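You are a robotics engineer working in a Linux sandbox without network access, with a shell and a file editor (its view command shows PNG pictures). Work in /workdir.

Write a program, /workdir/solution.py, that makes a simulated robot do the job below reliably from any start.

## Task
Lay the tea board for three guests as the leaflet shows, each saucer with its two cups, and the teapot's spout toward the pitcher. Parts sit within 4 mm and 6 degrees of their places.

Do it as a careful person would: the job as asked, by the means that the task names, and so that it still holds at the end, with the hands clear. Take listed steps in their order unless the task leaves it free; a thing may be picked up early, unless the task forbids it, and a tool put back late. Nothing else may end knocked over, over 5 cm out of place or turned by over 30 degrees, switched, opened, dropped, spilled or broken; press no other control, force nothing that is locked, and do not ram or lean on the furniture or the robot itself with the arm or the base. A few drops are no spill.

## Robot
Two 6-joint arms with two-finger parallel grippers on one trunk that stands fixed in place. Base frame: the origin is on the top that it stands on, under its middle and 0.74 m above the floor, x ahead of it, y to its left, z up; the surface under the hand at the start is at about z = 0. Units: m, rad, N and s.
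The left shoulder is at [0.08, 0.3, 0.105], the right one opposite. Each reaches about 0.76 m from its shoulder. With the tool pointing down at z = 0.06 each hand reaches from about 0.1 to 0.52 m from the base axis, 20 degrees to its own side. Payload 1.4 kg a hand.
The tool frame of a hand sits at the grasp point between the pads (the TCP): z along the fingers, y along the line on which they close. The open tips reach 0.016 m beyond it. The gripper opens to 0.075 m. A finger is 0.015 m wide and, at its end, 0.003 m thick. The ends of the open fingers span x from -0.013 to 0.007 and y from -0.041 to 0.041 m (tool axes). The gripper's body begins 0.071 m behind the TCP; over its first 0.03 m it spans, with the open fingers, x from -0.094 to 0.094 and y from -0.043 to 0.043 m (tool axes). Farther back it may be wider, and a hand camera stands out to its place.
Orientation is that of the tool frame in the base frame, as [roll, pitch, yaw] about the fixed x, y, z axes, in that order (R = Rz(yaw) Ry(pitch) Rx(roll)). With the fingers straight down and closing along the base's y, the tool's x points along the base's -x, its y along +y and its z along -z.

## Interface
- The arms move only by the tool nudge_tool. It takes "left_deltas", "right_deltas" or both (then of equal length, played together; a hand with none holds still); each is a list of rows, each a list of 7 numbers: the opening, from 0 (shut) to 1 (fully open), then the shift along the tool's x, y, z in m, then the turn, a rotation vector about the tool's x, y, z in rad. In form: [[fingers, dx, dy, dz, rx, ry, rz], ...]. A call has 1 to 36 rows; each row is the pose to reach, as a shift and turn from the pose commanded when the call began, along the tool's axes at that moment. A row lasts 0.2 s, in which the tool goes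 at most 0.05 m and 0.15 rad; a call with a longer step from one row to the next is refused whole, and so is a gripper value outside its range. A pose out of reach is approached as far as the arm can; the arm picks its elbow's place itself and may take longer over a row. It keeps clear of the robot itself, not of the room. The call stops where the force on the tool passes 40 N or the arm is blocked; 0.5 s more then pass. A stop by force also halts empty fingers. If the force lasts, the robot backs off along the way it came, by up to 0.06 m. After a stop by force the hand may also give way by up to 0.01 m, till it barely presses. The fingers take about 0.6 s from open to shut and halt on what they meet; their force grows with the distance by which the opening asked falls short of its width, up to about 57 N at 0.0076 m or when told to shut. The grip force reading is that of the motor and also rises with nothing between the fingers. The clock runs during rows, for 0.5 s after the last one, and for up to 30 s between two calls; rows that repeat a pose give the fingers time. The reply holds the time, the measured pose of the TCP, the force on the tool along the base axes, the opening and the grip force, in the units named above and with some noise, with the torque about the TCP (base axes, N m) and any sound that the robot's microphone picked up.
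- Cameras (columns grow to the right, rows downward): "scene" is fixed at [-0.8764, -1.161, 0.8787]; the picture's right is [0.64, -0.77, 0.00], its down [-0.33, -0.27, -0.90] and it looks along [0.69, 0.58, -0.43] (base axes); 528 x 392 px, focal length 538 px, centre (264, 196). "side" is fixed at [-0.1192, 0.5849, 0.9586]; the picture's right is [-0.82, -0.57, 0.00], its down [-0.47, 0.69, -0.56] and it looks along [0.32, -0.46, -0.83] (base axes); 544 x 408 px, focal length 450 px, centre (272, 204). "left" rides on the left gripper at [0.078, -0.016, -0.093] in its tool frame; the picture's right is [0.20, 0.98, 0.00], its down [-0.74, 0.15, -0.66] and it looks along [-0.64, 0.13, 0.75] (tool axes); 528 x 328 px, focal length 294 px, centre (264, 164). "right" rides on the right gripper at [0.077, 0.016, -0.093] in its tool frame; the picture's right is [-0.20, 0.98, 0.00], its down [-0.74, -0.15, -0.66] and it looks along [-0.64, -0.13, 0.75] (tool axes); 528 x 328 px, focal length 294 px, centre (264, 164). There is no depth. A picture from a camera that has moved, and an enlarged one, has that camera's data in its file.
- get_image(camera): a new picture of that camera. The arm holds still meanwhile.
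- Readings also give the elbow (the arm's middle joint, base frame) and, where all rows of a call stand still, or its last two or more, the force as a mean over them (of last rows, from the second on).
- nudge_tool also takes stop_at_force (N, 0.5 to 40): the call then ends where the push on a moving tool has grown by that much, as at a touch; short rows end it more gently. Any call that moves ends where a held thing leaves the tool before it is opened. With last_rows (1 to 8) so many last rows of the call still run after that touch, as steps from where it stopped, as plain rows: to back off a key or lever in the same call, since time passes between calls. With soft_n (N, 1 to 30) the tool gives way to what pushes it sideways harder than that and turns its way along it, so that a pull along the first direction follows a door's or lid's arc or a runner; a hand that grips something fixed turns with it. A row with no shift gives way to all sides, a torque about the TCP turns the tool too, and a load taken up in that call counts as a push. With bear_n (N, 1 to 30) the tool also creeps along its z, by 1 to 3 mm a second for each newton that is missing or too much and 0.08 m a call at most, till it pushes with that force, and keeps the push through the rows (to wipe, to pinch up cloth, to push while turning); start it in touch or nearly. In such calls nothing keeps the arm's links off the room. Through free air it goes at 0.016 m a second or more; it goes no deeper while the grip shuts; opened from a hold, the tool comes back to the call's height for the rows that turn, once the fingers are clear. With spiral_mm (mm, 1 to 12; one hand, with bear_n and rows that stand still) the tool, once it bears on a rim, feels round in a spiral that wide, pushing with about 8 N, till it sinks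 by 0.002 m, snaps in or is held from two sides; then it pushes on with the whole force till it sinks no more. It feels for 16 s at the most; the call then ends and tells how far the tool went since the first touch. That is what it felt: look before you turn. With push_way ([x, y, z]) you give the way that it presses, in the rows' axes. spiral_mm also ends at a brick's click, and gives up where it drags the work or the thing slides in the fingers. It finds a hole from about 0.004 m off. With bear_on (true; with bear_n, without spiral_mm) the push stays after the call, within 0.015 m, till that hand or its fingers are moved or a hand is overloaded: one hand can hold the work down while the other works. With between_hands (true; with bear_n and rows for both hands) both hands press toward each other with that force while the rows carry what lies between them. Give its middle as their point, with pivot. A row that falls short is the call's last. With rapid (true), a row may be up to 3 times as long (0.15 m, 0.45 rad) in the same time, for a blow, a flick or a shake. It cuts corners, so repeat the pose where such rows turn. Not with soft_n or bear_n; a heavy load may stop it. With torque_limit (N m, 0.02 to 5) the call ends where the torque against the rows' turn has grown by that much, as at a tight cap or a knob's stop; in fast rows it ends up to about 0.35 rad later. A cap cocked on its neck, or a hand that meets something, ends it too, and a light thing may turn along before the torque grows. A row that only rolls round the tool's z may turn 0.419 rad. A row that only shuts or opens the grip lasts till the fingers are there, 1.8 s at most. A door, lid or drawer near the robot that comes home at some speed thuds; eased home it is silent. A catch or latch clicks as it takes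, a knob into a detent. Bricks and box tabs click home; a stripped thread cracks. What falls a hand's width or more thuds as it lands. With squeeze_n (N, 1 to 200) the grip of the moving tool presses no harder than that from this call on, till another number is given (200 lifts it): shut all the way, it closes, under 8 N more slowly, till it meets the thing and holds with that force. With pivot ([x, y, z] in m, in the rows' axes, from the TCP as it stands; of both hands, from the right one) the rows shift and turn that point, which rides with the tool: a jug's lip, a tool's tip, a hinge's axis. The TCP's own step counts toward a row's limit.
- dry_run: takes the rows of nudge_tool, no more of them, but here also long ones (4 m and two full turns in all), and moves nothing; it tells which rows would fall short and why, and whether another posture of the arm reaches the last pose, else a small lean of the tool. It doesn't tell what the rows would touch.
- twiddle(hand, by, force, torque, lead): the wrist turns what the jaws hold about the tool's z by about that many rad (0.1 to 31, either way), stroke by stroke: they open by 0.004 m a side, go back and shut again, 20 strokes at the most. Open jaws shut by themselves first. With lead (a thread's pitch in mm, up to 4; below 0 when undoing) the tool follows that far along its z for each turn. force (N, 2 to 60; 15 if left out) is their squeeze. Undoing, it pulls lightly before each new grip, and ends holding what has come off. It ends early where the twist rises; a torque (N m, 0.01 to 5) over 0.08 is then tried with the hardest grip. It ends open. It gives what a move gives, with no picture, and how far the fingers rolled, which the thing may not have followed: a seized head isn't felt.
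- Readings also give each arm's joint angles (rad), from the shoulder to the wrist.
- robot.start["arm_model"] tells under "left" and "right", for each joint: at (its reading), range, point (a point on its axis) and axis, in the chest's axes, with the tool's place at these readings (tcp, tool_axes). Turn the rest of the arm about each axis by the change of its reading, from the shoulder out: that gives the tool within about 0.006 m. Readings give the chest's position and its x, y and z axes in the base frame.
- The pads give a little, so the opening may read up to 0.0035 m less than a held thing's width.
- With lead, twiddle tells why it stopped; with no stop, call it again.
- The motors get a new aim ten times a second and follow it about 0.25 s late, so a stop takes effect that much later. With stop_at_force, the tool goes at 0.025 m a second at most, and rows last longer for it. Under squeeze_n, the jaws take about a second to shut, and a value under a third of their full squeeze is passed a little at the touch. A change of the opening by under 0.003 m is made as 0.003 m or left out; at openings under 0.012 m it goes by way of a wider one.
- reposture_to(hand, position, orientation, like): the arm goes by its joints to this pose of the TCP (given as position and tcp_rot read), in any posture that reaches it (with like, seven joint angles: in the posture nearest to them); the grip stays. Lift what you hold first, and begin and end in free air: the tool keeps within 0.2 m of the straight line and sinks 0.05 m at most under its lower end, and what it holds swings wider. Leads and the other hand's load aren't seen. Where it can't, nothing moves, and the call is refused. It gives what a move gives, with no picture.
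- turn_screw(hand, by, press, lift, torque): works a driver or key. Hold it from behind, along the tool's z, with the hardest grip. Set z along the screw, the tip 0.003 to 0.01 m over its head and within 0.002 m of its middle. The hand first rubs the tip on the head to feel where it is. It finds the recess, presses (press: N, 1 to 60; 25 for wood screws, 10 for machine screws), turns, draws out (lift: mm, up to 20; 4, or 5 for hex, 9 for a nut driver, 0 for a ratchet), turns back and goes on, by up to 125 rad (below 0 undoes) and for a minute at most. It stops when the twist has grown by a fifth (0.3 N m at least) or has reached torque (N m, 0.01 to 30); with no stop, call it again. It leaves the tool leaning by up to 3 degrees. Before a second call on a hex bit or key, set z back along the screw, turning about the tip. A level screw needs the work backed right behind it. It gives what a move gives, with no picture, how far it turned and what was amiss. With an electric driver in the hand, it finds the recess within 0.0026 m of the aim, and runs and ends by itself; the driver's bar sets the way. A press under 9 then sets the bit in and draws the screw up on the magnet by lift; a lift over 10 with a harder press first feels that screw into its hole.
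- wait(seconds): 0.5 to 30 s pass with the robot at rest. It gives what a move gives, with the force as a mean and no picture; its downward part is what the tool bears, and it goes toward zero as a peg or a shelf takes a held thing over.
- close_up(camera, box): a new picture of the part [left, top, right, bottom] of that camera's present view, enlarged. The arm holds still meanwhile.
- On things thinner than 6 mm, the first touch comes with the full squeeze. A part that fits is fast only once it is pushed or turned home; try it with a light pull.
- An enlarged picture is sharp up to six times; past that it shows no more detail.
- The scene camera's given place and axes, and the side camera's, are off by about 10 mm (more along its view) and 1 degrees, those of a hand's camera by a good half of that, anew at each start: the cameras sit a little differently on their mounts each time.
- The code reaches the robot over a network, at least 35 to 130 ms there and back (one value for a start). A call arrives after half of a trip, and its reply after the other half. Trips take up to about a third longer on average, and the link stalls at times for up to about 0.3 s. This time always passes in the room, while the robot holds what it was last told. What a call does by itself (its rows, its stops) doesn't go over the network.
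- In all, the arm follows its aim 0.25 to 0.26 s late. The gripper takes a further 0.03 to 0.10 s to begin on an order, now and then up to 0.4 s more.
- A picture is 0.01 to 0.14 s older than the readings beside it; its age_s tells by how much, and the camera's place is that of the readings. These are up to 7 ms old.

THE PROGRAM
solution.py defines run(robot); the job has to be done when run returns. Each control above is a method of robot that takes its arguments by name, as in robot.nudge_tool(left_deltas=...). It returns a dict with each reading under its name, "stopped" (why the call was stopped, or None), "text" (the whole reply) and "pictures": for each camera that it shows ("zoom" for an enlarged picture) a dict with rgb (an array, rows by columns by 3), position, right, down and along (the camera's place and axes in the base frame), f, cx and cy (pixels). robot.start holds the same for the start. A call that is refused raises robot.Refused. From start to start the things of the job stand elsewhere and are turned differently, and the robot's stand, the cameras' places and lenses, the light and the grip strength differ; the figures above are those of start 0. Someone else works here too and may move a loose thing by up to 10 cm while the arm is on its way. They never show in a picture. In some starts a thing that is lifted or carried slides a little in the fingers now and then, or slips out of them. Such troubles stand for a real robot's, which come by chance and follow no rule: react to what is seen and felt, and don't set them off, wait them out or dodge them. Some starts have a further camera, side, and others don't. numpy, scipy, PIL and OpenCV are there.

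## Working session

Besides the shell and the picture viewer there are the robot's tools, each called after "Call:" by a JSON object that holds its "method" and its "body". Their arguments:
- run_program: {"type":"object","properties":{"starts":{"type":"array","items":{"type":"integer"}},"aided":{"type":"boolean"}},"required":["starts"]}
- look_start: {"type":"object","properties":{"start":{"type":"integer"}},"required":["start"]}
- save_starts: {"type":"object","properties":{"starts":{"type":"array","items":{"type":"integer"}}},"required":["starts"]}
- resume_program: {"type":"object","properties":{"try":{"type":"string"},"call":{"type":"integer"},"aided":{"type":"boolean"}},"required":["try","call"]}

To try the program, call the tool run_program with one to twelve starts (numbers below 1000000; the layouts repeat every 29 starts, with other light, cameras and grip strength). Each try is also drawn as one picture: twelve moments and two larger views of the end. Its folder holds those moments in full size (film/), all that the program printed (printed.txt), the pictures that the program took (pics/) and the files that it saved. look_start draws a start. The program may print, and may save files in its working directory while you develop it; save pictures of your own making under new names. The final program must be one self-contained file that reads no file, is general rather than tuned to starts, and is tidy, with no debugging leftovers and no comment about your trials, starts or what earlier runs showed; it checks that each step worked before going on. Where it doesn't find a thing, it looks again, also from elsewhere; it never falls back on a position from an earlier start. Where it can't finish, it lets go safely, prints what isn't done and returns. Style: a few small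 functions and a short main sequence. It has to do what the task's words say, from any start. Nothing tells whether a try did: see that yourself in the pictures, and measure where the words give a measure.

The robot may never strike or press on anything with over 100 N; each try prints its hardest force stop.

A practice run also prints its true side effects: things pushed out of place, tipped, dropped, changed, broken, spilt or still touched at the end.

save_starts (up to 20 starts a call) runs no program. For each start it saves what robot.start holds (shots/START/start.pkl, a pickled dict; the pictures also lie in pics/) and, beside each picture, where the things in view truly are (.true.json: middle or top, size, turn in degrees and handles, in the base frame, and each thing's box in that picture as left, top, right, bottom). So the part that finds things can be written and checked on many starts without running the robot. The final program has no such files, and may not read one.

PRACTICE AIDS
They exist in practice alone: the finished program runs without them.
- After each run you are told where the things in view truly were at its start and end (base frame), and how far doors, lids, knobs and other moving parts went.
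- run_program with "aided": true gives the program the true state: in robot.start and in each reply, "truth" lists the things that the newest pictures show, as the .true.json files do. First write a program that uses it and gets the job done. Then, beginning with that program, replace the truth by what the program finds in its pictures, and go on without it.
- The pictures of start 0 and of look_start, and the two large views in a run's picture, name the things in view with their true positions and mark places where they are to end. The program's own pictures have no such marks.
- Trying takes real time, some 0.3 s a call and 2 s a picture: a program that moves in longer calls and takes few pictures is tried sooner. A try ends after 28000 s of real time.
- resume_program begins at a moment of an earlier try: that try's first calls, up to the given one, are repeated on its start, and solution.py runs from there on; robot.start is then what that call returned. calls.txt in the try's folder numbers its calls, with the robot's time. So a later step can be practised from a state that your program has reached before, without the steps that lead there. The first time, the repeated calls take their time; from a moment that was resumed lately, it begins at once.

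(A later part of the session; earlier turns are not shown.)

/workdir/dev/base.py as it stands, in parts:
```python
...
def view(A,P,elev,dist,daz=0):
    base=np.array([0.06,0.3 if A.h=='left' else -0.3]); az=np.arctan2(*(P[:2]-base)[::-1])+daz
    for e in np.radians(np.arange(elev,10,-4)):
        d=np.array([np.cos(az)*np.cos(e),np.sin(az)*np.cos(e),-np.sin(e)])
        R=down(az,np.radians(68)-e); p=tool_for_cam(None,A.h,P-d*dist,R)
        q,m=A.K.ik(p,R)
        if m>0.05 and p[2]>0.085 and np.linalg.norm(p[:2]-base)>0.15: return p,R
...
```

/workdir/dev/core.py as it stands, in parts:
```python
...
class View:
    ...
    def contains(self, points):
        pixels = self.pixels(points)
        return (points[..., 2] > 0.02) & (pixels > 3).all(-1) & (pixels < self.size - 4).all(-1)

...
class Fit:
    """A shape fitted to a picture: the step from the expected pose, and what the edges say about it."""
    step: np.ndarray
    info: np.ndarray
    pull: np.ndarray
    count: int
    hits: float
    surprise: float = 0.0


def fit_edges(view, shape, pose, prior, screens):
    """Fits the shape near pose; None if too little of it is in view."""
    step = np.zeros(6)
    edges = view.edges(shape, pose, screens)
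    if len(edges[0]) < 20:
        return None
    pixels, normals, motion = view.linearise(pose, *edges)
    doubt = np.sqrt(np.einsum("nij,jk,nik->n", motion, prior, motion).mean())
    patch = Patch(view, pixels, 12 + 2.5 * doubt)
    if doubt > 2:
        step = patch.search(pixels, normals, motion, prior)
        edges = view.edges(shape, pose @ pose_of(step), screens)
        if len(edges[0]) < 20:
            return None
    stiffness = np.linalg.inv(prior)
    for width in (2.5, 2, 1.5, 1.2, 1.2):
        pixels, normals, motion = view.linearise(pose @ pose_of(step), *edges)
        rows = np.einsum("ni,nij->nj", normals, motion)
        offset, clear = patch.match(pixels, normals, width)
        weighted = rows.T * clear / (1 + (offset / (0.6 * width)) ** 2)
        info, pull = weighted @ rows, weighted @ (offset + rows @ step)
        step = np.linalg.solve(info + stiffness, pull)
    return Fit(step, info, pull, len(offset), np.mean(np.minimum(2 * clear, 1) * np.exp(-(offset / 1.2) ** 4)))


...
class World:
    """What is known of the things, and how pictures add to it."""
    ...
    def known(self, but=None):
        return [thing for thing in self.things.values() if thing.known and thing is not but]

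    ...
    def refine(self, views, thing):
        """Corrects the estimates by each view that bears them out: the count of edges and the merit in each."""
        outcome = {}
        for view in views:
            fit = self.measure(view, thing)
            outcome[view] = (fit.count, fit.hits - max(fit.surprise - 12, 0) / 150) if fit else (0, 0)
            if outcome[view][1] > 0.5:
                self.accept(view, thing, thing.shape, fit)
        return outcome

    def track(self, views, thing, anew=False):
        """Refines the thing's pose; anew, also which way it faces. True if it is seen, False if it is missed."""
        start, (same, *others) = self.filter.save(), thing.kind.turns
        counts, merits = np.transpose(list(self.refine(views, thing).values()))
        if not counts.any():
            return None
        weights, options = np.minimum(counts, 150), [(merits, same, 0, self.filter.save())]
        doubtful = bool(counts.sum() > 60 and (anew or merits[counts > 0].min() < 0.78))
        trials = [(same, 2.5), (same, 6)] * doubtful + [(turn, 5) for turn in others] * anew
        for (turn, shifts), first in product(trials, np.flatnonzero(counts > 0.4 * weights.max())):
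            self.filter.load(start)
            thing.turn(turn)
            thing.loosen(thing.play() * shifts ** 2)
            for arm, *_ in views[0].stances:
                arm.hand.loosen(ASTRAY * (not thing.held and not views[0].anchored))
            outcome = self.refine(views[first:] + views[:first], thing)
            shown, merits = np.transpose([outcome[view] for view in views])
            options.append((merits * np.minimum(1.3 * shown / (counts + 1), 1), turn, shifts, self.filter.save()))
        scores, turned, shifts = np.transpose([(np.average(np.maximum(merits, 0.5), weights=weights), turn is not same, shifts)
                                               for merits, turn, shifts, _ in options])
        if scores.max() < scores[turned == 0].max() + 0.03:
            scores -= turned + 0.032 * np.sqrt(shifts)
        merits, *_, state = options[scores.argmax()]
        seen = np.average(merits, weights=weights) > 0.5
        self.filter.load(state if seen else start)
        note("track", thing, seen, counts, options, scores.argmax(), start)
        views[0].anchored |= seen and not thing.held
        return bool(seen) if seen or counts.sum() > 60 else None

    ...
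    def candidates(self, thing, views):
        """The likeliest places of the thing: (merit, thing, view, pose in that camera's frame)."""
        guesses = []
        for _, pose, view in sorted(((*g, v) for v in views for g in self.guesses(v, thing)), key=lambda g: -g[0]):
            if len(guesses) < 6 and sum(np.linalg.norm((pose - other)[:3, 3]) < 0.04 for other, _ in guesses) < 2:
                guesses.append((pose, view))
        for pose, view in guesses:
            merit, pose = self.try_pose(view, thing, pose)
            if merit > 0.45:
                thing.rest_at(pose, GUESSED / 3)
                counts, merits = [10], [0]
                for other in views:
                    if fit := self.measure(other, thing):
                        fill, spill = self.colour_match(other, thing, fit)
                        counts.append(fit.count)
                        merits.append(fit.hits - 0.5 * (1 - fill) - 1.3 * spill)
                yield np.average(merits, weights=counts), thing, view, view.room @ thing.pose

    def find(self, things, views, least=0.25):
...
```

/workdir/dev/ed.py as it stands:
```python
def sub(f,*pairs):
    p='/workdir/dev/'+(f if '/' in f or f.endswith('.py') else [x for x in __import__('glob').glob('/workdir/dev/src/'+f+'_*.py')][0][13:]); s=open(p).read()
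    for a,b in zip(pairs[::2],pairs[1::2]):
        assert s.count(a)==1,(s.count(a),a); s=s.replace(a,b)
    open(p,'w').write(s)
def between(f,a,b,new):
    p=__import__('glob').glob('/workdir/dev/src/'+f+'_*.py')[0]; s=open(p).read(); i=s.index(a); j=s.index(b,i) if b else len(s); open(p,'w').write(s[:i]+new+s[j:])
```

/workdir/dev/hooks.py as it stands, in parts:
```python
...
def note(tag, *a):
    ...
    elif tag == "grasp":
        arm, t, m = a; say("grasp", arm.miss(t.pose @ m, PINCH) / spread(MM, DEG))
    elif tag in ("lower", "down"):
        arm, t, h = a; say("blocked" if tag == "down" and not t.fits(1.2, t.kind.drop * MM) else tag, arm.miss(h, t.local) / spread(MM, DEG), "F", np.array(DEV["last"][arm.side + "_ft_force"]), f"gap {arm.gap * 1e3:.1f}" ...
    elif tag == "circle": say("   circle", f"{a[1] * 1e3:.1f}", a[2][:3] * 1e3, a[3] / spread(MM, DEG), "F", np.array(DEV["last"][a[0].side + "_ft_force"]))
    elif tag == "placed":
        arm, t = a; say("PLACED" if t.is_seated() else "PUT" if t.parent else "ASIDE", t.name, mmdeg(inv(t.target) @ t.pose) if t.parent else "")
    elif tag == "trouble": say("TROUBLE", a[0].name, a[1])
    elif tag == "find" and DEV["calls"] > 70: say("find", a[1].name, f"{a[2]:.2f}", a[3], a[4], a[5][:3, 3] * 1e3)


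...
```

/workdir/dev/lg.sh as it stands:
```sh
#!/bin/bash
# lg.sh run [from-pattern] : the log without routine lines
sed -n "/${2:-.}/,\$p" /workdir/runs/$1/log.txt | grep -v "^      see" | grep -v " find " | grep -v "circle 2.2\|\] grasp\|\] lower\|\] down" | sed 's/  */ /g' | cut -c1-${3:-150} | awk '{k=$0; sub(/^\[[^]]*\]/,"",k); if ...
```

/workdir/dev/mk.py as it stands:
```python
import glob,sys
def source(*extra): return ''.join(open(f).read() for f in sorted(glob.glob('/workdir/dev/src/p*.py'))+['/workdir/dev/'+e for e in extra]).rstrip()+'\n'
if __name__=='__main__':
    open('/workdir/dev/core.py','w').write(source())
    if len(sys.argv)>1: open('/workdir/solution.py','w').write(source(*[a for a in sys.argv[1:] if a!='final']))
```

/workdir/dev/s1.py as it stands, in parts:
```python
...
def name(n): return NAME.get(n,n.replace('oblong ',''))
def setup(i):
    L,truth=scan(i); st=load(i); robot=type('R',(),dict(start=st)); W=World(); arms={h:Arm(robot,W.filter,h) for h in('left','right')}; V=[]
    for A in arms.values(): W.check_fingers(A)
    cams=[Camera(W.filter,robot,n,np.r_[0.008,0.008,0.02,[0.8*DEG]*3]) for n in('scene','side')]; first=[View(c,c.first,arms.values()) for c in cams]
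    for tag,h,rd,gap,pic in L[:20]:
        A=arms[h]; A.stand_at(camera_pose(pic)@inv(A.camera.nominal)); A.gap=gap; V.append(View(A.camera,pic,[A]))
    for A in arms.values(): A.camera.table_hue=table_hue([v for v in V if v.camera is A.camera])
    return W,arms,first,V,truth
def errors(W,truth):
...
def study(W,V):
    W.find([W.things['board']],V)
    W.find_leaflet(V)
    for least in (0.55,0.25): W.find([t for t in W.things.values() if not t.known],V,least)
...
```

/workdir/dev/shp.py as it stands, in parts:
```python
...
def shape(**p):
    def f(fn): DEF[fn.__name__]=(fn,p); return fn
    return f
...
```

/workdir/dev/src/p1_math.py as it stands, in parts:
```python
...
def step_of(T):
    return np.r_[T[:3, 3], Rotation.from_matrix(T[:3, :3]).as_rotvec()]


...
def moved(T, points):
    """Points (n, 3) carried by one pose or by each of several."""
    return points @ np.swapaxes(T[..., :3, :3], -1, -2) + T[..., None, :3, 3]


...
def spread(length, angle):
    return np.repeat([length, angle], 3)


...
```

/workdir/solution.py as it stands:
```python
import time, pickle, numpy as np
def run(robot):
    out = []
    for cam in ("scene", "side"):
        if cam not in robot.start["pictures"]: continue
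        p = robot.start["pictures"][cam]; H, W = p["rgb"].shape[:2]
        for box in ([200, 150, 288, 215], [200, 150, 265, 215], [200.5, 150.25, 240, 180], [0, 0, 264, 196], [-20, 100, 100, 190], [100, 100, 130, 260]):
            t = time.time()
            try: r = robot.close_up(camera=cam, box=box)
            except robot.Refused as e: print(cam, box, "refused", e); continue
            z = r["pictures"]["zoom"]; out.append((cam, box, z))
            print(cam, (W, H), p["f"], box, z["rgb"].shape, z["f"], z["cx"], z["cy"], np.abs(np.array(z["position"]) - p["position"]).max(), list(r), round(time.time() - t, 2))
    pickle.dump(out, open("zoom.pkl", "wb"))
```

```bash
cd /workdir/dev; export OMP_NUM_THREADS=1 OPENBLAS_NUM_THREADS=1; cat > v2.py <<'E'
from s1 import *
i=int(sys.argv[1]); W,arms,first,V,truth=setup(i)
def note(tag,*a):
    if tag=='track':
        t,seen,counts,options,k,start=a; m,turn,shifts,_=options[k]; was=start[1][t.filter.members.index(t)]['local']
        d=max(np.abs(start[1][t.filter.members.index(A.chain)]['errors']-A.chain.errors)[:6].max()/DEG for A in arms.values())
        if shifts or not seen or d>0.3 or m[0]<0.7: print('  ',t.name,seen,counts,[round(float(o[0][0]),2) for o in options],k,step_of(inv(was)@t.local)/spread(MM,DEG),f'{d:.2f}')
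    if tag=='find' and not a[3] and not a[4] and a[2]>0.25: print(a[1].name,V.index(a[0]),f'{a[2]:.2f}',errors(W,truth)[0] if len(W.known())>4 else '',end='; ')
core.note=note; study(W,V); print(errors(W,truth))
E
python v2.py 13; python v2.py 18
```

```text
board 14 0.71 ;    board True [584.] [0.88] 0 [-3.9 24.3  0.   0.  -0.   1. ] 2.22
   board True [898.] [0.86] 0 [-2.1  0.9 -0.  -0.  -0.  -0.5] 1.96
   board True [493.] [0.9] 0 [-1.2  2.4  0.   0.   0.   0.3] 0.37
   board True [736.] [0.91] 0 [ 1.   0.3 -0.   0.   0.   0. ] 0.75
   board True [29.] [0.69] 0 [ 1.3 -1.5 -0.  -0.  -0.   0.8] 2.96
   board True [333.] [0.06, 0.49, 0.63] 2 [-6.4 25.3 -0.   0.1  0.1 -2.1] 2.08
   board False [711.] [-0.06, 0.35, 0.44] 0 [-0. -0.  0.  0. -0. -0.] 0.00
white tasting cup 7 0.86 ; brush 6 0.85 ;    brush False [52.] [0.3] 0 [ 0.  0.  0. -0.  0. -0.] 0.00
   brush True [99.] [0.77, 0.53, 0.56] 0 [-0.  -1.7  1.7 -0.   0.   0. ] 2.91
scoop 6 0.82 ;    scoop True [106.] [0.88] 0 [-0.   0.4  0.8  0.2 -0.  -0. ] 0.49
pitcher 3 0.80 ;    pitcher False [140.] [0.2, 0.3, 0.45] 0 [ 0.  0.  0. -0. -0.  0.] 0.00
   pitcher True [94.] [0.56, 0.69, 0.75] 2 [16.2 -3.1 -0.   0.   0.   0.1] 0.10
green tasting cup 1 0.79 5.3;    green tasting cup True [86.] [0.61, 0.66, 0.7] 2 [-3.8 -8.8 -0.  -0.   0.   0. ] 0.22
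white saucer 7 0.79 6.4;    white saucer True [44.] [0.61] 0 [-0.  -0.1 -0.   0.   0.  -0. ] 0.01
   white saucer True [129.] [0.78, 0.83, 0.84] 1 [ 4.2  1.5 -0.  -0.  -0.  -0.4] 0.41
teapot 5 0.77 6.1;    teapot False [28.] [0.3] 0 [ 0. -0.  0. -0. -0.  0.] 0.00
   teapot True [224.] [0.2, 0.46, 0.67] 2 [-15.6 -13.3  -0.    0.    0.   -0.5] 0.43
   teapot True [145.] [0.26, 0.81, 0.91] 2 [ 0.4 18.1 -0.  -0.  -0.   0.9] 0.30
grate 4 0.73 9.2;    grate False [318.] [0.23, 0.23, 0.38] 0 [ 0.  0.  0.  0. -0.  0.] 0.00
   grate True [109.] [0.47, 0.59, 0.51] 1 [ 7.8  8.7  0.   0.  -0.  -0.7] 0.47
   grate True [342.] [0.28, 0.88, 0.96] 2 [  6.7 -14.2   0.   -0.    0.    0.1] 0.10
blue saucer 0 0.70 9.7;    blue saucer True [236.] [0.67, 0.68, 0.67] 0 [ 0.4 -0.4  0.  -0.  -0.  -0.1] 0.06
block 12 0.67 9.7;    block True [135.] [0.11, 0.5, 0.74] 2 [-22.7 -19.1   0.   -0.    0.    1.5] 0.70
   block False [21.] [0.0] 0 [ 0. -0.  0. -0.  0.  0.] 0.00
   block True [112.] [0.62, 0.73, 0.86] 2 [17.6  3.8  0.  -0.   0.  -1.4] 0.07
infuser 13 0.66 9.6;    infuser True [123.] [0.21, 0.27, 0.83] 2 [ 25.9 -13.1   0.   -0.   -0.    0. ] 0.16
   infuser False [73.] [0.12, 0.29, 0.29] 0 [ 0.  0. -0.  0.  0. -0.] 0.00
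   infuser False [50.] [0.47] 0 [ 0.  0. -0.  0.  0. -0.] 0.00
   infuser True [97.] [0.45, 0.68, 0.73] 2 [-0.6 14.8  0.  -0.   0.   0. ] 0.17
green saucer 0 0.66 9.0; blue tasting cup 7 0.62 7.6;    blue tasting cup True [50.] [0.8] 0 [ 0.6 -0.2 -0.  -0.   0.  -0. ] 0.30
green aroma cup 7 0.61 7.3; white aroma cup 7 0.60 7.4; blue aroma cup 1 0.59 7.8;    blue aroma cup True [62.] [0.61, 0.72, 0.68] 1 [ 1.  -3.7 -0.  -0.   0.   0. ] 0.03
pan 15 0.57 7.8;    pan False [62.] [0.38, 0.38, 0.41] 0 [0. 0. 0. 0. 0. 0.] 0.00
   pan True [223.] [0.66, 0.84, 0.88] 2 [-13.3  -7.1   0.    0.    0.    1.6] 0.08
   pan False [108.] [0.01, 0.02, 0.09] 0 [ 0.  0.  0. -0.  0.  0.] 0.00
   pan False [266.] [0.17, 0.22, 0.19] 0 [ 0.  0.  0. -0.  0.  0.] 0.00
lid 16 0.51 7.0; strainer 5 0.47 7.0; strainer 16 0.45 7.0; lid 5 0.40 7.0; lid 12 0.31 7.0; lid 12 0.61 7.0;    lid True [82.] [0.31, 0.43, 0.82] 2 [  6.5 -26.8   0.    0.    0.   -0. ] 0.46
   lid False [79.] [0.12, 0.17, 0.26] 0 [-0.  0.  0.  0. -0. -0.] 0.00
   lid True [72.] [0.63, 0.96, 0.98] 1 [3.3 9.5 0.  0.  0.  0. ] 0.13
strainer 16 0.47 6.2;    strainer True [89.] [0.46, 0.68, 0.71] 1 [ -5.5 -10.1   0.    0.   -0.    0. ] 0.12
   strainer True [97.] [0.33, 0.51, 0.66] 2 [-4.3 19.9  0.   0.   0.   0. ] 0.13
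   strainer True [89.] [0.21, 0.39, 0.6] 2 [-16.6 -14.2  -0.    0.    0.   -0. ] 0.21
(np.float64(6.0), ['grate:6mm,0deg', 'teapot:7mm,1deg', 'infuser:6mm,0deg', 'lid:10mm,0deg', 'pitcher:13mm,0deg', 'strainer:21mm,0deg', 'block:11mm,-0deg', 'scoop:5mm,1deg', 'green saucer:5mm,0deg', 'green tasting cup:17mm,0deg', 'white saucer:8mm,1deg', 'white tasting cup:6mm,0deg', 'white aroma cup:5mm,0deg'], [])
board 15 0.70 ;    board True [275.] [0.6, 0.61, 0.63] 0 [  2.5 -13.3  -0.    0.    0.   -1.1] 2.24
   board True [800.] [0.81] 0 [ 1.6  2.6  0.   0.   0.  -0.1] 1.29
   board True [682.] [0.85] 0 [ 0.9 -0.6  0.  -0.   0.   0. ] 0.33
   board True [427.] [0.9] 0 [-0.3  0.7  0.   0.   0.   0.2] 0.39
   board True [927.] [0.89] 0 [ 0.3 -0.2  0.   0.  -0.   0. ] 0.56
   board True [375.] [0.78] 0 [-0.5 -3.6  0.   0.  -0.  -0. ] 1.38
   board True [539.] [0.66, 0.68, 0.67] 0 [-0.7  1.5  0.   0.   0.  -0.5] 1.83
   board True [819.] [0.75, 0.76, 0.76] 0 [ 1.   1.5 -0.   0.   0.   0.1] 0.36
white tasting cup 0 0.88 ; grate 12 0.87 ; brush 5 0.85 ; scoop 15 0.84 ; lid 17 0.82 0.9; teapot 12 0.81 0.9; white saucer 1 0.76 1.0;    white saucer True [146.] [0.31, 0.49, 0.58] 2 [-15.7  -7.7   0.   -0.    0.   -0.5] 0.23
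white aroma cup 2 0.74 2.8; block 16 0.74 2.4;    block True [183.] [0.74, 0.83, 0.82] 1 [-0.1 -2.4 -0.   0.   0.   0.2] 0.06
pan 14 0.73 2.2; blue saucer 1 0.71 2.4;    blue saucer True [190.] [0.7, 0.71, 0.7] 0 [-0.5 -0.2  0.  -0.  -0.   0. ] 0.03
green saucer 3 0.69 2.5;    green saucer True [69.] [0.69, 0.69, 0.7] 0 [ 0.5 -0.2  0.  -0.  -0.  -0.1] 0.03
blue tasting cup 2 0.68 2.0; infuser 11 0.62 2.0;    infuser True [53.] [0.62] 0 [-0.8 -0.9  0.  -0.  -0.   0. ] 0.12
green aroma cup 2 0.59 1.7;    green aroma cup True [47.] [0.69] 0 [ 0.6  0.2  0.  -0.   0.  -0. ] 0.01
   green aroma cup True [20.] [0.63] 0 [-0.5  0.4  0.   0.  -0.  -0. ] 0.10
green tasting cup 2 0.59 1.5;    green tasting cup True [64.] [0.61, 0.6, 0.68] 2 [ 7.6 14.7  0.  -0.   0.   0. ] 0.03
blue aroma cup 7 0.54 2.8; pitcher 16 0.54 2.8; blue aroma cup 1 0.53 2.8; pitcher 16 0.47 2.8; strainer 5 0.42 2.8; strainer 12 0.41 2.8; pitcher 16 0.67 2.8; blue aroma cup 1 0.57 2.5; strainer 12 0.42 2.5;    strainer True [53.] [0.57] 0 [ 1.2 -0.7  0.   0.  -0.  -0. ] 0.06
   strainer False [41.] [0.44] 0 [ 0.  0.  0.  0. -0. -0.] 0.00
(np.float64(2.7), ['pitcher:7mm,0deg', 'strainer:6mm,0deg', 'green tasting cup:15mm,0deg', 'white saucer:14mm,-1deg'], [])
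```

```bash
cd /workdir/dev; export OMP_NUM_THREADS=1 OPENBLAS_NUM_THREADS=1; python - <<'E'
from ed import *
sub('p6','''                for other in views:
                    if other is not view:
                        self.track([other], thing)
''','''                shown = {other: other.contains(moved(other.room @ pose, thing.shape.skin)).sum() for other in views}
                self.refine(sorted((other for other in views if other is not view), key=shown.get, reverse=True), thing)
''','''            outcome[view] = (fit.count, fit.hits - max(fit.surprise - 12, 0) / 150) if fit else (0, 0)
''','''            telling = fit and fit.count > 16 * np.log(fit.doubt)
            outcome[view] = (fit.count, fit.hits - max(fit.surprise - 12, 0) / 150) if telling else (0, 0)
''','''        if scores.max() < scores[turned == 0].max() + 0.03:
''','''        scores[1:] *= scores[1:] > (0.7 if scores[0] > 0.55 else 0.6)
        if scores.max() < scores[turned == 0].max() + 0.03:
''')
sub('p4','''    count: int
''','''    doubt: float
    count: int
''','Fit(step, info, pull, len(offset)','Fit(step, info, pull, doubt, len(offset)')
E
python mk.py; (python s1.py $(seq 0 2 28) > o1.txt 2>&1 &  python s1.py $(seq 1 2 27) > o2.txt 2>&1; wait); cat o1.txt o2.txt | sed 's/  */ /g; s/\[[-0-9. ]*\] side/side/; s/ \[[-0-9. ]*\]$//'
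```

```text
0 27 s 1.4 [] [] scene 156 0.87 all 0.83 side 264 0.71 all 0.85
2 26 s 0.5 [] [] scene 294 0.90 all 0.88 side 416 0.89 all 0.90
4 27 s 1.5 [] [] scene 205 0.86 all 0.87 side 0 0.00 all 0.88
6 31 s 1.2 ['pitcher:5mm,0deg'] [] scene 133 0.72 all 0.78 side 92 0.86 all 0.79
8 31 s 2.0 ['green aroma cup:6mm,0deg'] [] scene 130 0.86 all 0.87 side 358 0.90 all 0.87
10 27 s 1.2 [] [] scene 497 0.91 all 0.89 side 185 0.91 all 0.90
12 27 s 1.3 [] [] scene 359 0.88 all 0.89 side 517 0.91 all 0.87
14 26 s 1.1 [] [] scene 256 0.86 all 0.86 side 87 0.96 all 0.90
16 29 s 1.5 ['pitcher:5mm,0deg'] [] scene 433 0.84 all 0.86 side 309 0.88 all 0.89
18 27 s 1.8 [] [] scene 149 0.89 all 0.86 side 365 0.86 all 0.85
20 27 s 1.9 [] [] scene 423 0.86 all 0.85 side 411 0.89 all 0.89
22 25 s 1.2 [] [] scene 481 0.87 all 0.88 side 369 0.87 all 0.84
24 26 s 1.2 [] [] scene 466 0.86 all 0.89 side 163 0.86 all 0.83
26 26 s 1.2 [] [] scene 563 0.89 all 0.87 side 171 0.72 all 0.84
28 24 s 1.5 [] [] scene 146 0.81 all 0.84 side 333 0.87 all 0.88
1 25 s 1.2 [] [] scene 389 0.88 all 0.90 side 75 0.90 all 0.86
3 26 s 1.3 [] [] scene 460 0.88 all 0.86 side 171 0.95 all 0.89
5 27 s 1.2 [] [] scene 432 0.86 all 0.85 side 232 0.79 all 0.84
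7 27 s 1.3 [] [] scene 471 0.81 all 0.85 side 487 0.85 all 0.86
9 28 s 1.5 [] [] scene 369 0.87 all 0.87 side 144 0.91 all 0.88
11 26 s 1.0 [] ['pitcher'] scene 348 0.86 all 0.85 side 528 0.87 all 0.89
13 29 s 1.6 ['brush:9mm,0deg', 'green saucer:30mm,-1deg'] [] scene 465 0.89 all 0.84 side 405 0.86 all 0.83
15 29 s 2.2 [] [] scene 561 0.86 all 0.82 side 172 0.80 all 0.88
17 26 s 1.8 [] [] scene 249 0.90 all 0.90 side 283 0.86 all 0.85
19 27 s 0.7 [] [] scene 359 0.87 all 0.87 side 178 0.82 all 0.81
21 24 s 1.3 ['pitcher:5mm,0deg'] [] scene 240 0.88 all 0.87 side 87 0.93 all 0.90
23 26 s 1.5 [] [] scene 101 0.70 all 0.80 side 102 0.93 all 0.84
25 25 s 1.1 [] [] scene 159 0.78 all 0.83 side 61 0.79 all 0.81
27 29 s 3.8 ['pan:5mm,-0deg', 'infuser:5mm,0deg', 'lid:5mm,0deg', 'pitcher:5mm,0deg', 'strainer:5mm,0deg', 'block:5mm,0deg', 'green tasting cup:24mm,0deg'] [] scene 328 0.90 all 0.90 side 490 0.87 all 0.87
```

```bash
cd /workdir/dev; export OMP_NUM_THREADS=1 OPENBLAS_NUM_THREADS=1; cat > v2.py <<'E'
from s1 import *
i=int(sys.argv[1]); W,arms,first,V,truth=setup(i); plain=World.measure; on=[0]; R=World.refine
def measure(s,v,t):
    f=plain(s,v,t)
    if on[0] and f and (t.name in sys.argv[2:]): print(f'    {t.name} v{V.index(v)} n{f.count} h{f.hits:.2f} s{f.surprise:.0f} d{f.doubt:.1f}',f.step/spread(MM,DEG))
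    return f
def refine(*a): on[0]=1; out=R(*a); on[0]=0; return out
World.measure=measure; World.refine=refine
def note(tag,*a):
    if tag=='find' and a[1].name in sys.argv[2:] and a[2]>0.25: print(a[1].name,V.index(a[0]),f'{a[2]:.2f}',a[3],a[4],a[5][:3,3]*1e3)
core.note=note; study(W,V); print(errors(W,truth)); print([(t['name'],t['centre']) for t in truth if name(t['name']) in sys.argv[2:]],[W.things[n].middle*1e3 for n in sys.argv[2:]])
E
python v2.py 13 board 'green saucer' brush & python v2.py 27 board 'green tasting cup' > o1.txt; wait; cat o1.txt
```

```text
board 14 0.71 False False [377.6 160.9   0. ]
    board v15 n712 h0.55 s36 d18.6 [12.3  3.4 -1.2  0.6  0.3  1.2]
    board v3 n478 h0.88 s6 d45.7 [-5.6 35.4  2.4 -1.  -2.4  3.5]
    board v6 n703 h0.87 s21 d14.5 [20.5 -4.9  4.8 -1.7 -1.8 -0.4]
    board v2 n912 h0.84 s22 d5.5 [ 7.   6.6  8.1 -0.9 -0.2 -0.3]
    board v5 n739 h0.92 s5 d3.5 [ 0.  -0.8 -1.3 -0.4  0.7 -0.3]
    board v13 n323 h0.83 s88 d8.2 [ -8.   21.  -14.9  -0.3   3.3  -1.5]
    board v7 n117 h0.91 s2 d3.3 [-1.  -0.5 -0.1 -0.5  0.1  0.1]
    board v1 n572 h0.89 s16 d3.3 [ 0.4 -0.3  1.2 -1.5  0.3  0. ]
    board v12 n29 h0.68 s4 d16.6 [13.1 -4.7 -3.6 -0.3 -0.3  0.1]
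    board v0 n45 h0.97 s4 d3.6 [ 1.6 -2.8  1.5 -0.6 -0.3 -0.1]
board 5 0.70 True True [371.3 190.8   4.9]
board 2 0.70 True True [371.9 193.   -7.9]
board 15 0.69 True True [386.4 203.    0.3]
brush 15 0.77 False False [540.3 201.9 -12.6]
    brush v3 n111 h0.74 s9 d5.0 [  0.5 -10.6  -1.9  -1.9  -0.2   1. ]
    brush v6 n94 h0.77 s7 d2.6 [-1.6 -3.9 -2.  -0.2 -0.4  0.8]
    brush v13 n51 h0.41 s4 d3.7 [-3.4  1.   0.3 -1.  -0.3 -0.1]
green saucer 15 0.76 False False [359.9 456.3 -18.8]
    green saucer v1 n183 h0.29 s4 d7.5 [-2.2  5.   1.4  0.2  0.3  2.1]
    green saucer v7 n68 h0.34 s2 d7.4 [-4.9  2.4  0.5  0.  -0.   1.8]
    green saucer v0 n178 h0.25 s4 d8.1 [-3.9  1.8 -4.1  0.1  0.8  1. ]
    green saucer v6 n178 h0.23 s5 d8.3 [-5.6  5.3 -0.9  0.2  0.1  1.3]
green saucer 1 0.76 True False [349.7 479.6  -0.7]
brush 3 0.74 True True [538.5 206.    7.2]
brush 14 0.46 True False [-75.7 -60.6  -3.4]
brush 15 0.43 True True [554.2 224.    2.4]
brush 6 0.42 True True [553.2 242.7   8.3]
(np.float64(1.3), ['brush:10mm,0deg', 'green saucer:32mm,-3deg', 'green aroma cup:5mm,0deg'], [])
[('pot brush', [0.552, 0.131, 0.006]), ('green oblong saucer', [0.361, 0.471, 0.008])] [array([378.4, 199.1,  12.7]), array([361.5, 437.6,   7. ]), array([556.1, 121.7,   6. ])]
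board 14 0.76 False False [386.6  29.2   0. ]
    board v15 n918 h0.66 s53 d16.1 [-15.6  -6.5   6.5  -3.1  -1.   -0.7]
    board v5 n934 h0.91 s6 d45.4 [-14.7 -47.6   7.3  -3.2  -1.5  -0.8]
    board v3 n707 h0.92 s3 d14.2 [ -7.9 -10.    0.8  -0.6   1.1   0.1]
    board v13 n667 h0.85 s81 d8.4 [ -6.1 -28.4   3.2  -0.6  -3.9   0. ]
    board v4 n446 h0.87 s14 d4.5 [-3.3 -0.9 -6.3 -0.5  0.8  0.1]
    board v6 n40 h0.97 s1 d3.0 [ 0.8 -1.2  0.6 -0.2 -0.1 -0.1]
    board v2 n529 h0.90 s8 d3.5 [ 0.2 -1.2  1.5 -1.2  0.5  0.1]
    board v16 n21 h0.68 s5 d16.4 [-11.3 -14.8 -11.8  -1.7   1.9  -0.2]
    board v12 n534 h0.75 s66 d15.9 [-23.4 -48.6 -32.   -5.8  -1.6   0.1]
    board v1 n64 h0.99 s5 d3.9 [ 0.6 -2.2 -0.2 -0.7  0.4  0.3]
board 15 0.76 True True [369.4  10.6  -1. ]
board 5 0.75 True True [382.8  19.9  -8. ]
board 13 0.75 True True [379.6  -9.8  -2.2]
green tasting cup 15 0.83 False False [532.9 334.6   6.8]
    green tasting cup v2 n93 h0.14 s2 d5.8 [-4.3  0.4  6.1  0.2 -0.3  0.1]
    green tasting cup v6 n85 h0.14 s0 d5.7 [-1.  -0.5  1.6  0.7 -0.4  0. ]
    green tasting cup v7 n35 h0.08 s2 d5.3 [ 0.8  6.3  0.4 -0.   0.   0.1]
green tasting cup 2 0.80 True False [513.1 305.4  -0.9]
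green tasting cup 6 0.79 True False [512.2 305.7  -0. ]
(np.float64(3.6), ['pan:5mm,-0deg', 'lid:5mm,0deg', 'pitcher:6mm,0deg', 'strainer:7mm,0deg', 'block:5mm,0deg', 'green tasting cup:24mm,0deg'], [])
[('green tasting cup', [0.528, 0.301, 0.015])] [array([357.9,   2.3,  12.5]), array([524.2, 324.1,  14.7])]
```

```bash
cd /workdir/dev; export OMP_NUM_THREADS=1 OPENBLAS_NUM_THREADS=1; python - <<'E'
from ed import *
sub('p6','thing, view, view.room @ thing.pose\n','thing, view, view.room @ pose\n')
E
python mk.py; python v2.py 13 board & python v2.py 27 board  > o1.txt; wait; cat o1.txt
```

```text
board 14 0.71 False False [377.6 160.9 -41.5]
    board v15 n713 h0.86 s19 d17.7 [ 9.5  8.9 21.4  1.  -1.7 -0.1]
    board v3 n480 h0.89 s2 d44.0 [-13.6   8.6   3.3  -1.4  -0.7   1.6]
    board v6 n704 h0.88 s5 d14.1 [14.5 -5.7  3.9 -1.2 -2.1 -0.1]
    board v2 n908 h0.84 s6 d5.8 [ 3.5  5.9  3.4 -0.1 -0.3 -0.2]
    board v5 n754 h0.91 s4 d3.4 [-1.  -0.8 -1.4 -0.6  0.5 -0.3]
    board v13 n316 h0.87 s16 d6.0 [-6.8  9.8  7.7  1.1  0.1 -0.1]
    board v1 n587 h0.88 s16 d3.6 [ 0.4 -0.8  0.6 -1.5  0.2  0.1]
    board v7 n113 h0.90 s1 d2.9 [-0.8 -0.2 -0.2 -0.3  0.   0.1]
    board v0 n52 h0.97 s4 d3.9 [ 2.2 -2.6  1.8 -0.7 -0.4 -0.1]
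board 5 0.70 True True [378.4 208.7  -1.2]
board 2 0.70 True True [379.  210.2   1.3]
board 15 0.69 True True [378.  209.    1.4]
(np.float64(0.9), [], [])
[] [array([379.3, 210.1,  12.5])]
board 14 0.76 False False [386.6  29.2  18.6]
    board v15 n942 h0.90 s8 d16.6 [ 3.4  4.   9.  -0.3 -0.8 -0. ]
    board v5 n943 h0.91 s3 d42.7 [ 28.3 -27.1   7.   -3.2  -1.6  -0. ]
    board v3 n701 h0.92 s3 d13.9 [-6.4 -9.4  2.9 -0.9  1.   0.1]
    board v13 n671 h0.91 s3 d6.0 [-1.6 -1.   1.9 -0.   0.1  0.1]
    board v4 n445 h0.88 s12 d4.5 [-3.4 -0.5 -6.1 -0.4  0.7  0. ]
    board v6 n38 h0.97 s1 d2.9 [ 1.2 -1.2  0.6 -0.1 -0.1 -0. ]
    board v2 n537 h0.88 s5 d3.5 [-0.1 -1.   0.8 -0.9  0.5  0. ]
    board v16 n46 h0.80 s1 d3.2 [-1.   0.5  1.2  0.   0.1  0. ]
    board v12 n562 h0.81 s2 d3.5 [-1.3 -0.6 -2.2 -0.2  0.3  0.2]
    board v11 n211 h0.94 s11 d3.6 [ 0.6  3.2 -3.1  0.9  0.2 -0.2]
    board v1 n66 h0.99 s5 d3.9 [ 0.6 -2.8  0.3 -0.8  0.4  0.3]
board 15 0.76 True True [364.   -0.8   0.9]
board 5 0.75 True True [362.8  -0.3  -0.9]
board 13 0.75 True True [363.5  -1.3   3. ]
(np.float64(0.9), [], [])
[] [array([364.1,   0.4,  12.5])]
```

```bash
cd /workdir/dev; export OMP_NUM_THREADS=1 OPENBLAS_NUM_THREADS=1; (python s1.py $(seq 0 2 28) > o1.txt 2>&1 &  python s1.py $(seq 1 2 27) > o2.txt 2>&1; wait); cat o1.txt o2.txt | sed 's/  */ /g; s/ scene.*//' | tr '\n' ';'; python mk.py hooks.py
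```

```text
0 29 s 0.8 [] [];2 28 s 0.5 ['infuser:602mm,0deg'] [];4 27 s 1.2 [] [];6 29 s 1.4 ['pitcher:6mm,0deg'] [];8 25 s 1.5 [] [];10 24 s 1.0 [] [];12 24 s 1.1 [] [];14 24 s 1.5 [] [];16 28 s 1.9 ['pitcher:5mm,0deg'] [];18 28 s 1.6 [] [];20 28 s 1.5 [] [];22 26 s 1.1 [] [];24 26 s 1.0 [] [];26 28 s 1.2 [] [];28 25 s 1.1 [] [];1 27 s 1.3 [] [];3 28 s 1.2 [] [];5 27 s 1.0 ['pitcher:5mm,0deg'] [];7 25 s 1.4 [] [];9 24 s 1.3 [] [];11 24 s 0.8 [] ['pitcher'];13 25 s 1.2 [] [];15 27 s 1.9 [] [];17 27 s 1.6 [] [];19 28 s 1.1 [] [];21 25 s 0.9 ['pitcher:5mm,0deg'] [];23 27 s 0.9 [] [];25 27 s 1.0 [] [];27 29 s 1.2 [] [];
```

Call:
{"method": "run_program", "body": {"starts": [3,7], "aided": true}}

```text
start 3: the program ran to its end; ended at 889 s after 647 calls; force stops 0; side effects: none; picture: runs/028_start3/film.png
truly, at the start (base frame, m): drip pan middle [0.108, 0.137, 0.015], turned -9.0 degrees; bamboo grate middle [0.531, -0.181, 0.009], turned 136.0 degrees; clay teapot middle [0.383, 0.012, 0.031], turned 5.0 degrees; teapot infuser middle [0.369, -0.2, 0.024], turned -72.0 degrees; clay lid middle [0.247, -0.064, 0.016], turned -76.0 degrees; sharing pitcher middle [0.54, 0.051, 0.033], turned 165.0 degrees; copper strainer middle [0.574, -0.06, 0.01], turned -67.0 degrees; tool block middle [0.164, 0.258, 0.025], turned 92.0 degrees; bamboo scoop middle [0.51, 0.421, 0.006], turned -5.0 degrees; pot brush middle [0.505, 0.223, 0.006], turned 180.0 degrees; green oblong saucer middle [0.341, 0.596, 0.008], turned 95.0 degrees; green tasting cup middle [0.472, 0.792, 0.015], turned -3.0 degrees; green aroma cup middle [0.201, 0.502, 0.025], turned -98.0 degrees; white oblong saucer middle [0.443, 0.546, 0.008], turned 77.0 degrees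; white tasting cup middle [0.164, 0.405, 0.015], turned 90.0 degrees; white aroma cup middle [0.507, 0.635, 0.025], turned -106.0 degrees
truly, at the end (base frame, m): drip pan middle [0.417, 0.325, 0.023], turned -90.0 degrees; bamboo grate middle [0.418, 0.324, 0.041], turned -91.0 degrees; clay teapot middle [0.418, 0.321, 0.076], turned -90.0 degrees; teapot infuser middle [0.418, 0.322, 0.092], turned 16.0 degrees; clay lid middle [0.419, 0.322, 0.125], turned 104.0 degrees; sharing pitcher middle [0.417, 0.182, 0.053], turned -90.0 degrees; copper strainer middle [0.418, 0.181, 0.089], turned -67.0 degrees; tool block middle [0.418, 0.44, 0.039], turned -91.0 degrees; bamboo scoop middle [0.436, 0.44, 0.093], turned -91.0 degrees; pot brush middle [0.399, 0.44, 0.089], turned -91.0 degrees; green oblong saucer middle [0.316, 0.414, 0.029], turned -90.0 degrees; green tasting cup middle [0.316, 0.391, 0.046], turned -4.0 degrees; green aroma cup middle [0.317, 0.44, 0.056], turned -129.0 degrees; white oblong saucer middle [0.316, 0.299, 0.029], turned -90.0 degrees; white tasting cup middle [0.316, 0.277, 0.046], turned -90.0 degrees; white aroma cup middle [0.317, 0.327, 0.056], turned -136.0 degrees
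The tea board is laid.

start 7: the program ran to its end; ended at 1502 s after 670 calls; force stops 0; side effects: none; picture: runs/028_start7/film.png
truly, at the start (base frame, m): drip pan middle [0.17, -0.486, 0.015], turned -165.0 degrees; bamboo grate middle [0.335, -0.491, 0.009], turned 50.0 degrees; clay teapot middle [0.46, -0.506, 0.031], turned -87.0 degrees; teapot infuser middle [0.286, -0.698, 0.024], turned 30.0 degrees; clay lid middle [0.59, -0.589, 0.016], turned 107.0 degrees; sharing pitcher middle [0.545, -0.415, 0.033], turned -90.0 degrees; copper strainer middle [0.661, -0.469, 0.01], turned 163.0 degrees; tool block middle [0.382, -0.726, 0.025], turned -83.0 degrees; bamboo scoop middle [0.514, -0.042, 0.006], turned 6.0 degrees; pot brush middle [0.534, -0.28, 0.006], turned -159.0 degrees; green oblong saucer middle [0.33, 0.15, 0.008], turned -46.0 degrees; green tasting cup middle [0.457, 0.278, 0.015], turned 164.0 degrees; green aroma cup middle [0.344, 0.291, 0.025], turned 29.0 degrees; white oblong saucer middle [0.447, 0.11, 0.008], turned -114.0 degrees; white tasting cup middle [0.103, 0.007, 0.015], turned -67.0 degrees; white aroma cup middle [0.53, 0.25, 0.025], turned -87.0 degrees
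truly, at the end (base frame, m): drip pan middle [0.417, -0.174, 0.023], turned -89.0 degrees; bamboo grate middle [0.418, -0.175, 0.041], turned 91.0 degrees; clay teapot middle [0.419, -0.177, 0.076], turned -90.0 degrees; teapot infuser middle [0.316, -0.629, 0.024], turned -5.0 degrees; clay lid middle [0.59, -0.589, 0.016], turned 107.0 degrees; sharing pitcher middle [0.545, -0.415, 0.033], turned -90.0 degrees; copper strainer middle [0.661, -0.469, 0.01], turned 163.0 degrees; tool block middle [0.382, -0.726, 0.025], turned -83.0 degrees; bamboo scoop middle [0.514, -0.042, 0.006], turned 6.0 degrees; pot brush middle [0.534, -0.28, 0.006], turned -159.0 degrees; green oblong saucer middle [0.33, 0.15, 0.008], turned -46.0 degrees; green tasting cup middle [0.457, 0.278, 0.015], turned 164.0 degrees; green aroma cup middle [0.344, 0.291, 0.025], turned 29.0 degrees; white oblong saucer middle [0.447, 0.11, 0.008], turned -114.0 degrees; white tasting cup middle [0.103, 0.007, 0.015], turned -67.0 degrees; white aroma cup middle [0.53, 0.25, 0.025], turned -87.0 degrees
CRASH as": rows}, **options)
  File "solution.py", line 1925, in call
    if DEV["t"] > 1500: raise TimeoutError("dev limit")
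                        ^^^^^^^^^^^^^^^^^^^^^^^^^^^^^^^
TimeoutError: dev limit
```

```bash
cd /workdir/dev; ./lg.sh 028_start3 | grep -v "PLAN" | tail -50; echo; ./lg.sh 028_start7 | head -40
```

```text
[44 58s] CAMERAS ('scene', array([ 0.7, -7.8, -5.5, -0.2, -0.5, 0. ])) ('side', array([-8.2, 0.7, 1.1, -0.3, 0.4, -0.2]))
[71 115s] PLACED pan [ 0.1 0.6 -0.3 0.1 -0.2 -0.2]
[74 126s] TROUBLE grate the grate is not where it was
[78 141s] TROUBLE grate the grate is not where it was
[104 171s] PLACED grate [ 0.3 -0.8 0.1 -0.1 0.2 0.1]
[133 215s] PLACED teapot [1. 0.4 0.1 0. 0.4 0. ]
[167 255s] PLACED infuser [-0.3 0.1 -0. 0. -0. -0.2]
[196 292s] PLACED lid [ 0.3 0.5 -0.1 -0.1 -0.1 0. ]
[223 328s] PLACED pitcher [ 0.2 0.6 -0.5 -0. -0. -0.3]
[254 362s] PLACED strainer [-0.1 -1. 0.1 -0.1 0.1 -0.4]
[268 382s] ASIDE block 
[294 417s] PLACED block [-0. 0.2 -0.4 -0.1 0.1 0.5]
[321 447s] PLACED scoop [-0. -0.5 0.1 -0.1 -0. 0.7]
[335 473s] ASIDE brush 
[360 500s] blocked [-1.9 1.3 1. 1.6 4.6 -1.3] F [ 2.1 -0.3 2.1] gap 11.5
[380 518s] PLACED brush [-0.2 -0. 0.2 0. 0.1 -1.9]
[409 556s] PLACED green saucer [-0.4 0.7 0.3 -0.1 0. -0. ]
[438 603s] PLACED white saucer [ 0.7 0.5 0.4 -0.1 0.1 -0.1]
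[473 666s] PLACED blue saucer [ 0.3 0.6 0.3 -0.2 -0.1 -0.5]
[499 698s] PLACED green aroma cup [ 0.4 0.5 0.1 -0.1 0.2 -0.6]
[527 726s] PLACED white aroma cup [-0.4 0.7 0.2 -0.2 0.1 -0.2]
[554 758s] PLACED blue aroma cup [-0.4 0.5 0.2 -0.1 0.2 -0.5]
[584 794s] PLACED green tasting cup [ 0.5 -0.2 0.1 -0.1 -0.1 -0.1]
[615 834s] PLACED white tasting cup [ 0.6 0.9 0.1 -0. 0.1 0.1]
[642 873s] PLACED blue tasting cup [-0.3 0.4 0.2 -0.1 -0.2 -0.5]
[646 884s] INSPECT pan:.+ grate:++ teapot:++ infuser:.. lid:.+ pitcher:++ strainer:++ block:.. scoop:.. brush:.. gs:.. ws:++ bs:++ gac:.. wac:.+ bac:+
[647 889s] END real 1949 cpu 228

[44 58s] CAMERAS ('scene', array([ 0.9, -1.5, -3.9, 0.2, -0.9, 1.4])) ('side', array([ 10.2, -1.4, -12.5, 0.1, 0.8, 0.2]))
[44 58s] PLAN pan 0.8 right tilt -5 -5 at [ 173.3 -487. 0. ] 
[73 116s] PLACED pan [-0.6 0.4 -0.4 -0.1 0.1 0.5]
[73 116s] PLAN grate 1.0 right tilt 5 5 at [ 338. -491.8 0. ] 
[100 146s] PLACED grate [ 0.3 0.6 0.3 -0. -0.1 -0. ]
[100 146s] PLAN teapot 1.4 right tilt 20 20 at [ 464.6 -503.6 -0. ] 
[102 151s] TROUBLE teapot the teapot has to be taken in another way
[102 151s] PLAN teapot 1.4 right tilt 20 20 at [ 463.7 -503.3 -0. ] 
[129 179s] PLACED teapot [ 0.3 0.8 0.1 -0. 0. -0.7]
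[129 179s] PLAN infuser 0.8 right tilt 20 20 at [ 289.7 -699.6 -0. ] 
[138 196s] STOP stopped in row 5 (right hand): the held thing left the tool; the commanded pose is now the measured one | ["right joints allow a turn 
[138 196s] TROUBLE infuser it slipped out of the fingers
[192 326s] TROUBLE infuser the infuser is not to be seen
[245 456s] TROUBLE infuser the infuser is not to be seen
[670 1502s] Traceback (most recent call last):
 File "solution.py", line 1974, in run
 try: plain_run(Recorder(robot))
 ~~~~~~~~~^^^^^^^^^^^^^^^^^
 File "solution.py", line 1850, in run
 job.lay(part)
 ~~~~~~~^^^^^^
 File "solution.py", line 1800, in lay
 self.advance(part)
 ~~~~~~~~~~~~^^^^^^
 File "solution.py", line 1781, in advance
 self.search(thing)
 ~~~~~~~~~~~^^^^^^^
 File "solution.py", line 1940, in call
 try: return plain(self, *a, **k)
 ~~~~~^^^^^^^^^^^^^^^
 File "solution.py", line 1655, in search
 for view in (view for aim in aims for view in self.views_of(*aim)):
 ^^^^^^^^^^^^^^^^^^^^^^^^^^^^^^^^^^^^^^^^^^^^^^^^^^^^^^
 File "solution.py", line 1655, in <genexpr>
 for view in (view for aim in aims for view in self.views_of(*aim)):
 ~~~~~~~~~~~~~^^^^^^
 File "solution.py", line 1966, in dumped_views
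 for view in plain_views(job, *a):
 ~~~~~~~~~~~^^^^^^^^^
 File "solution.py", line 1646, in views_of
```

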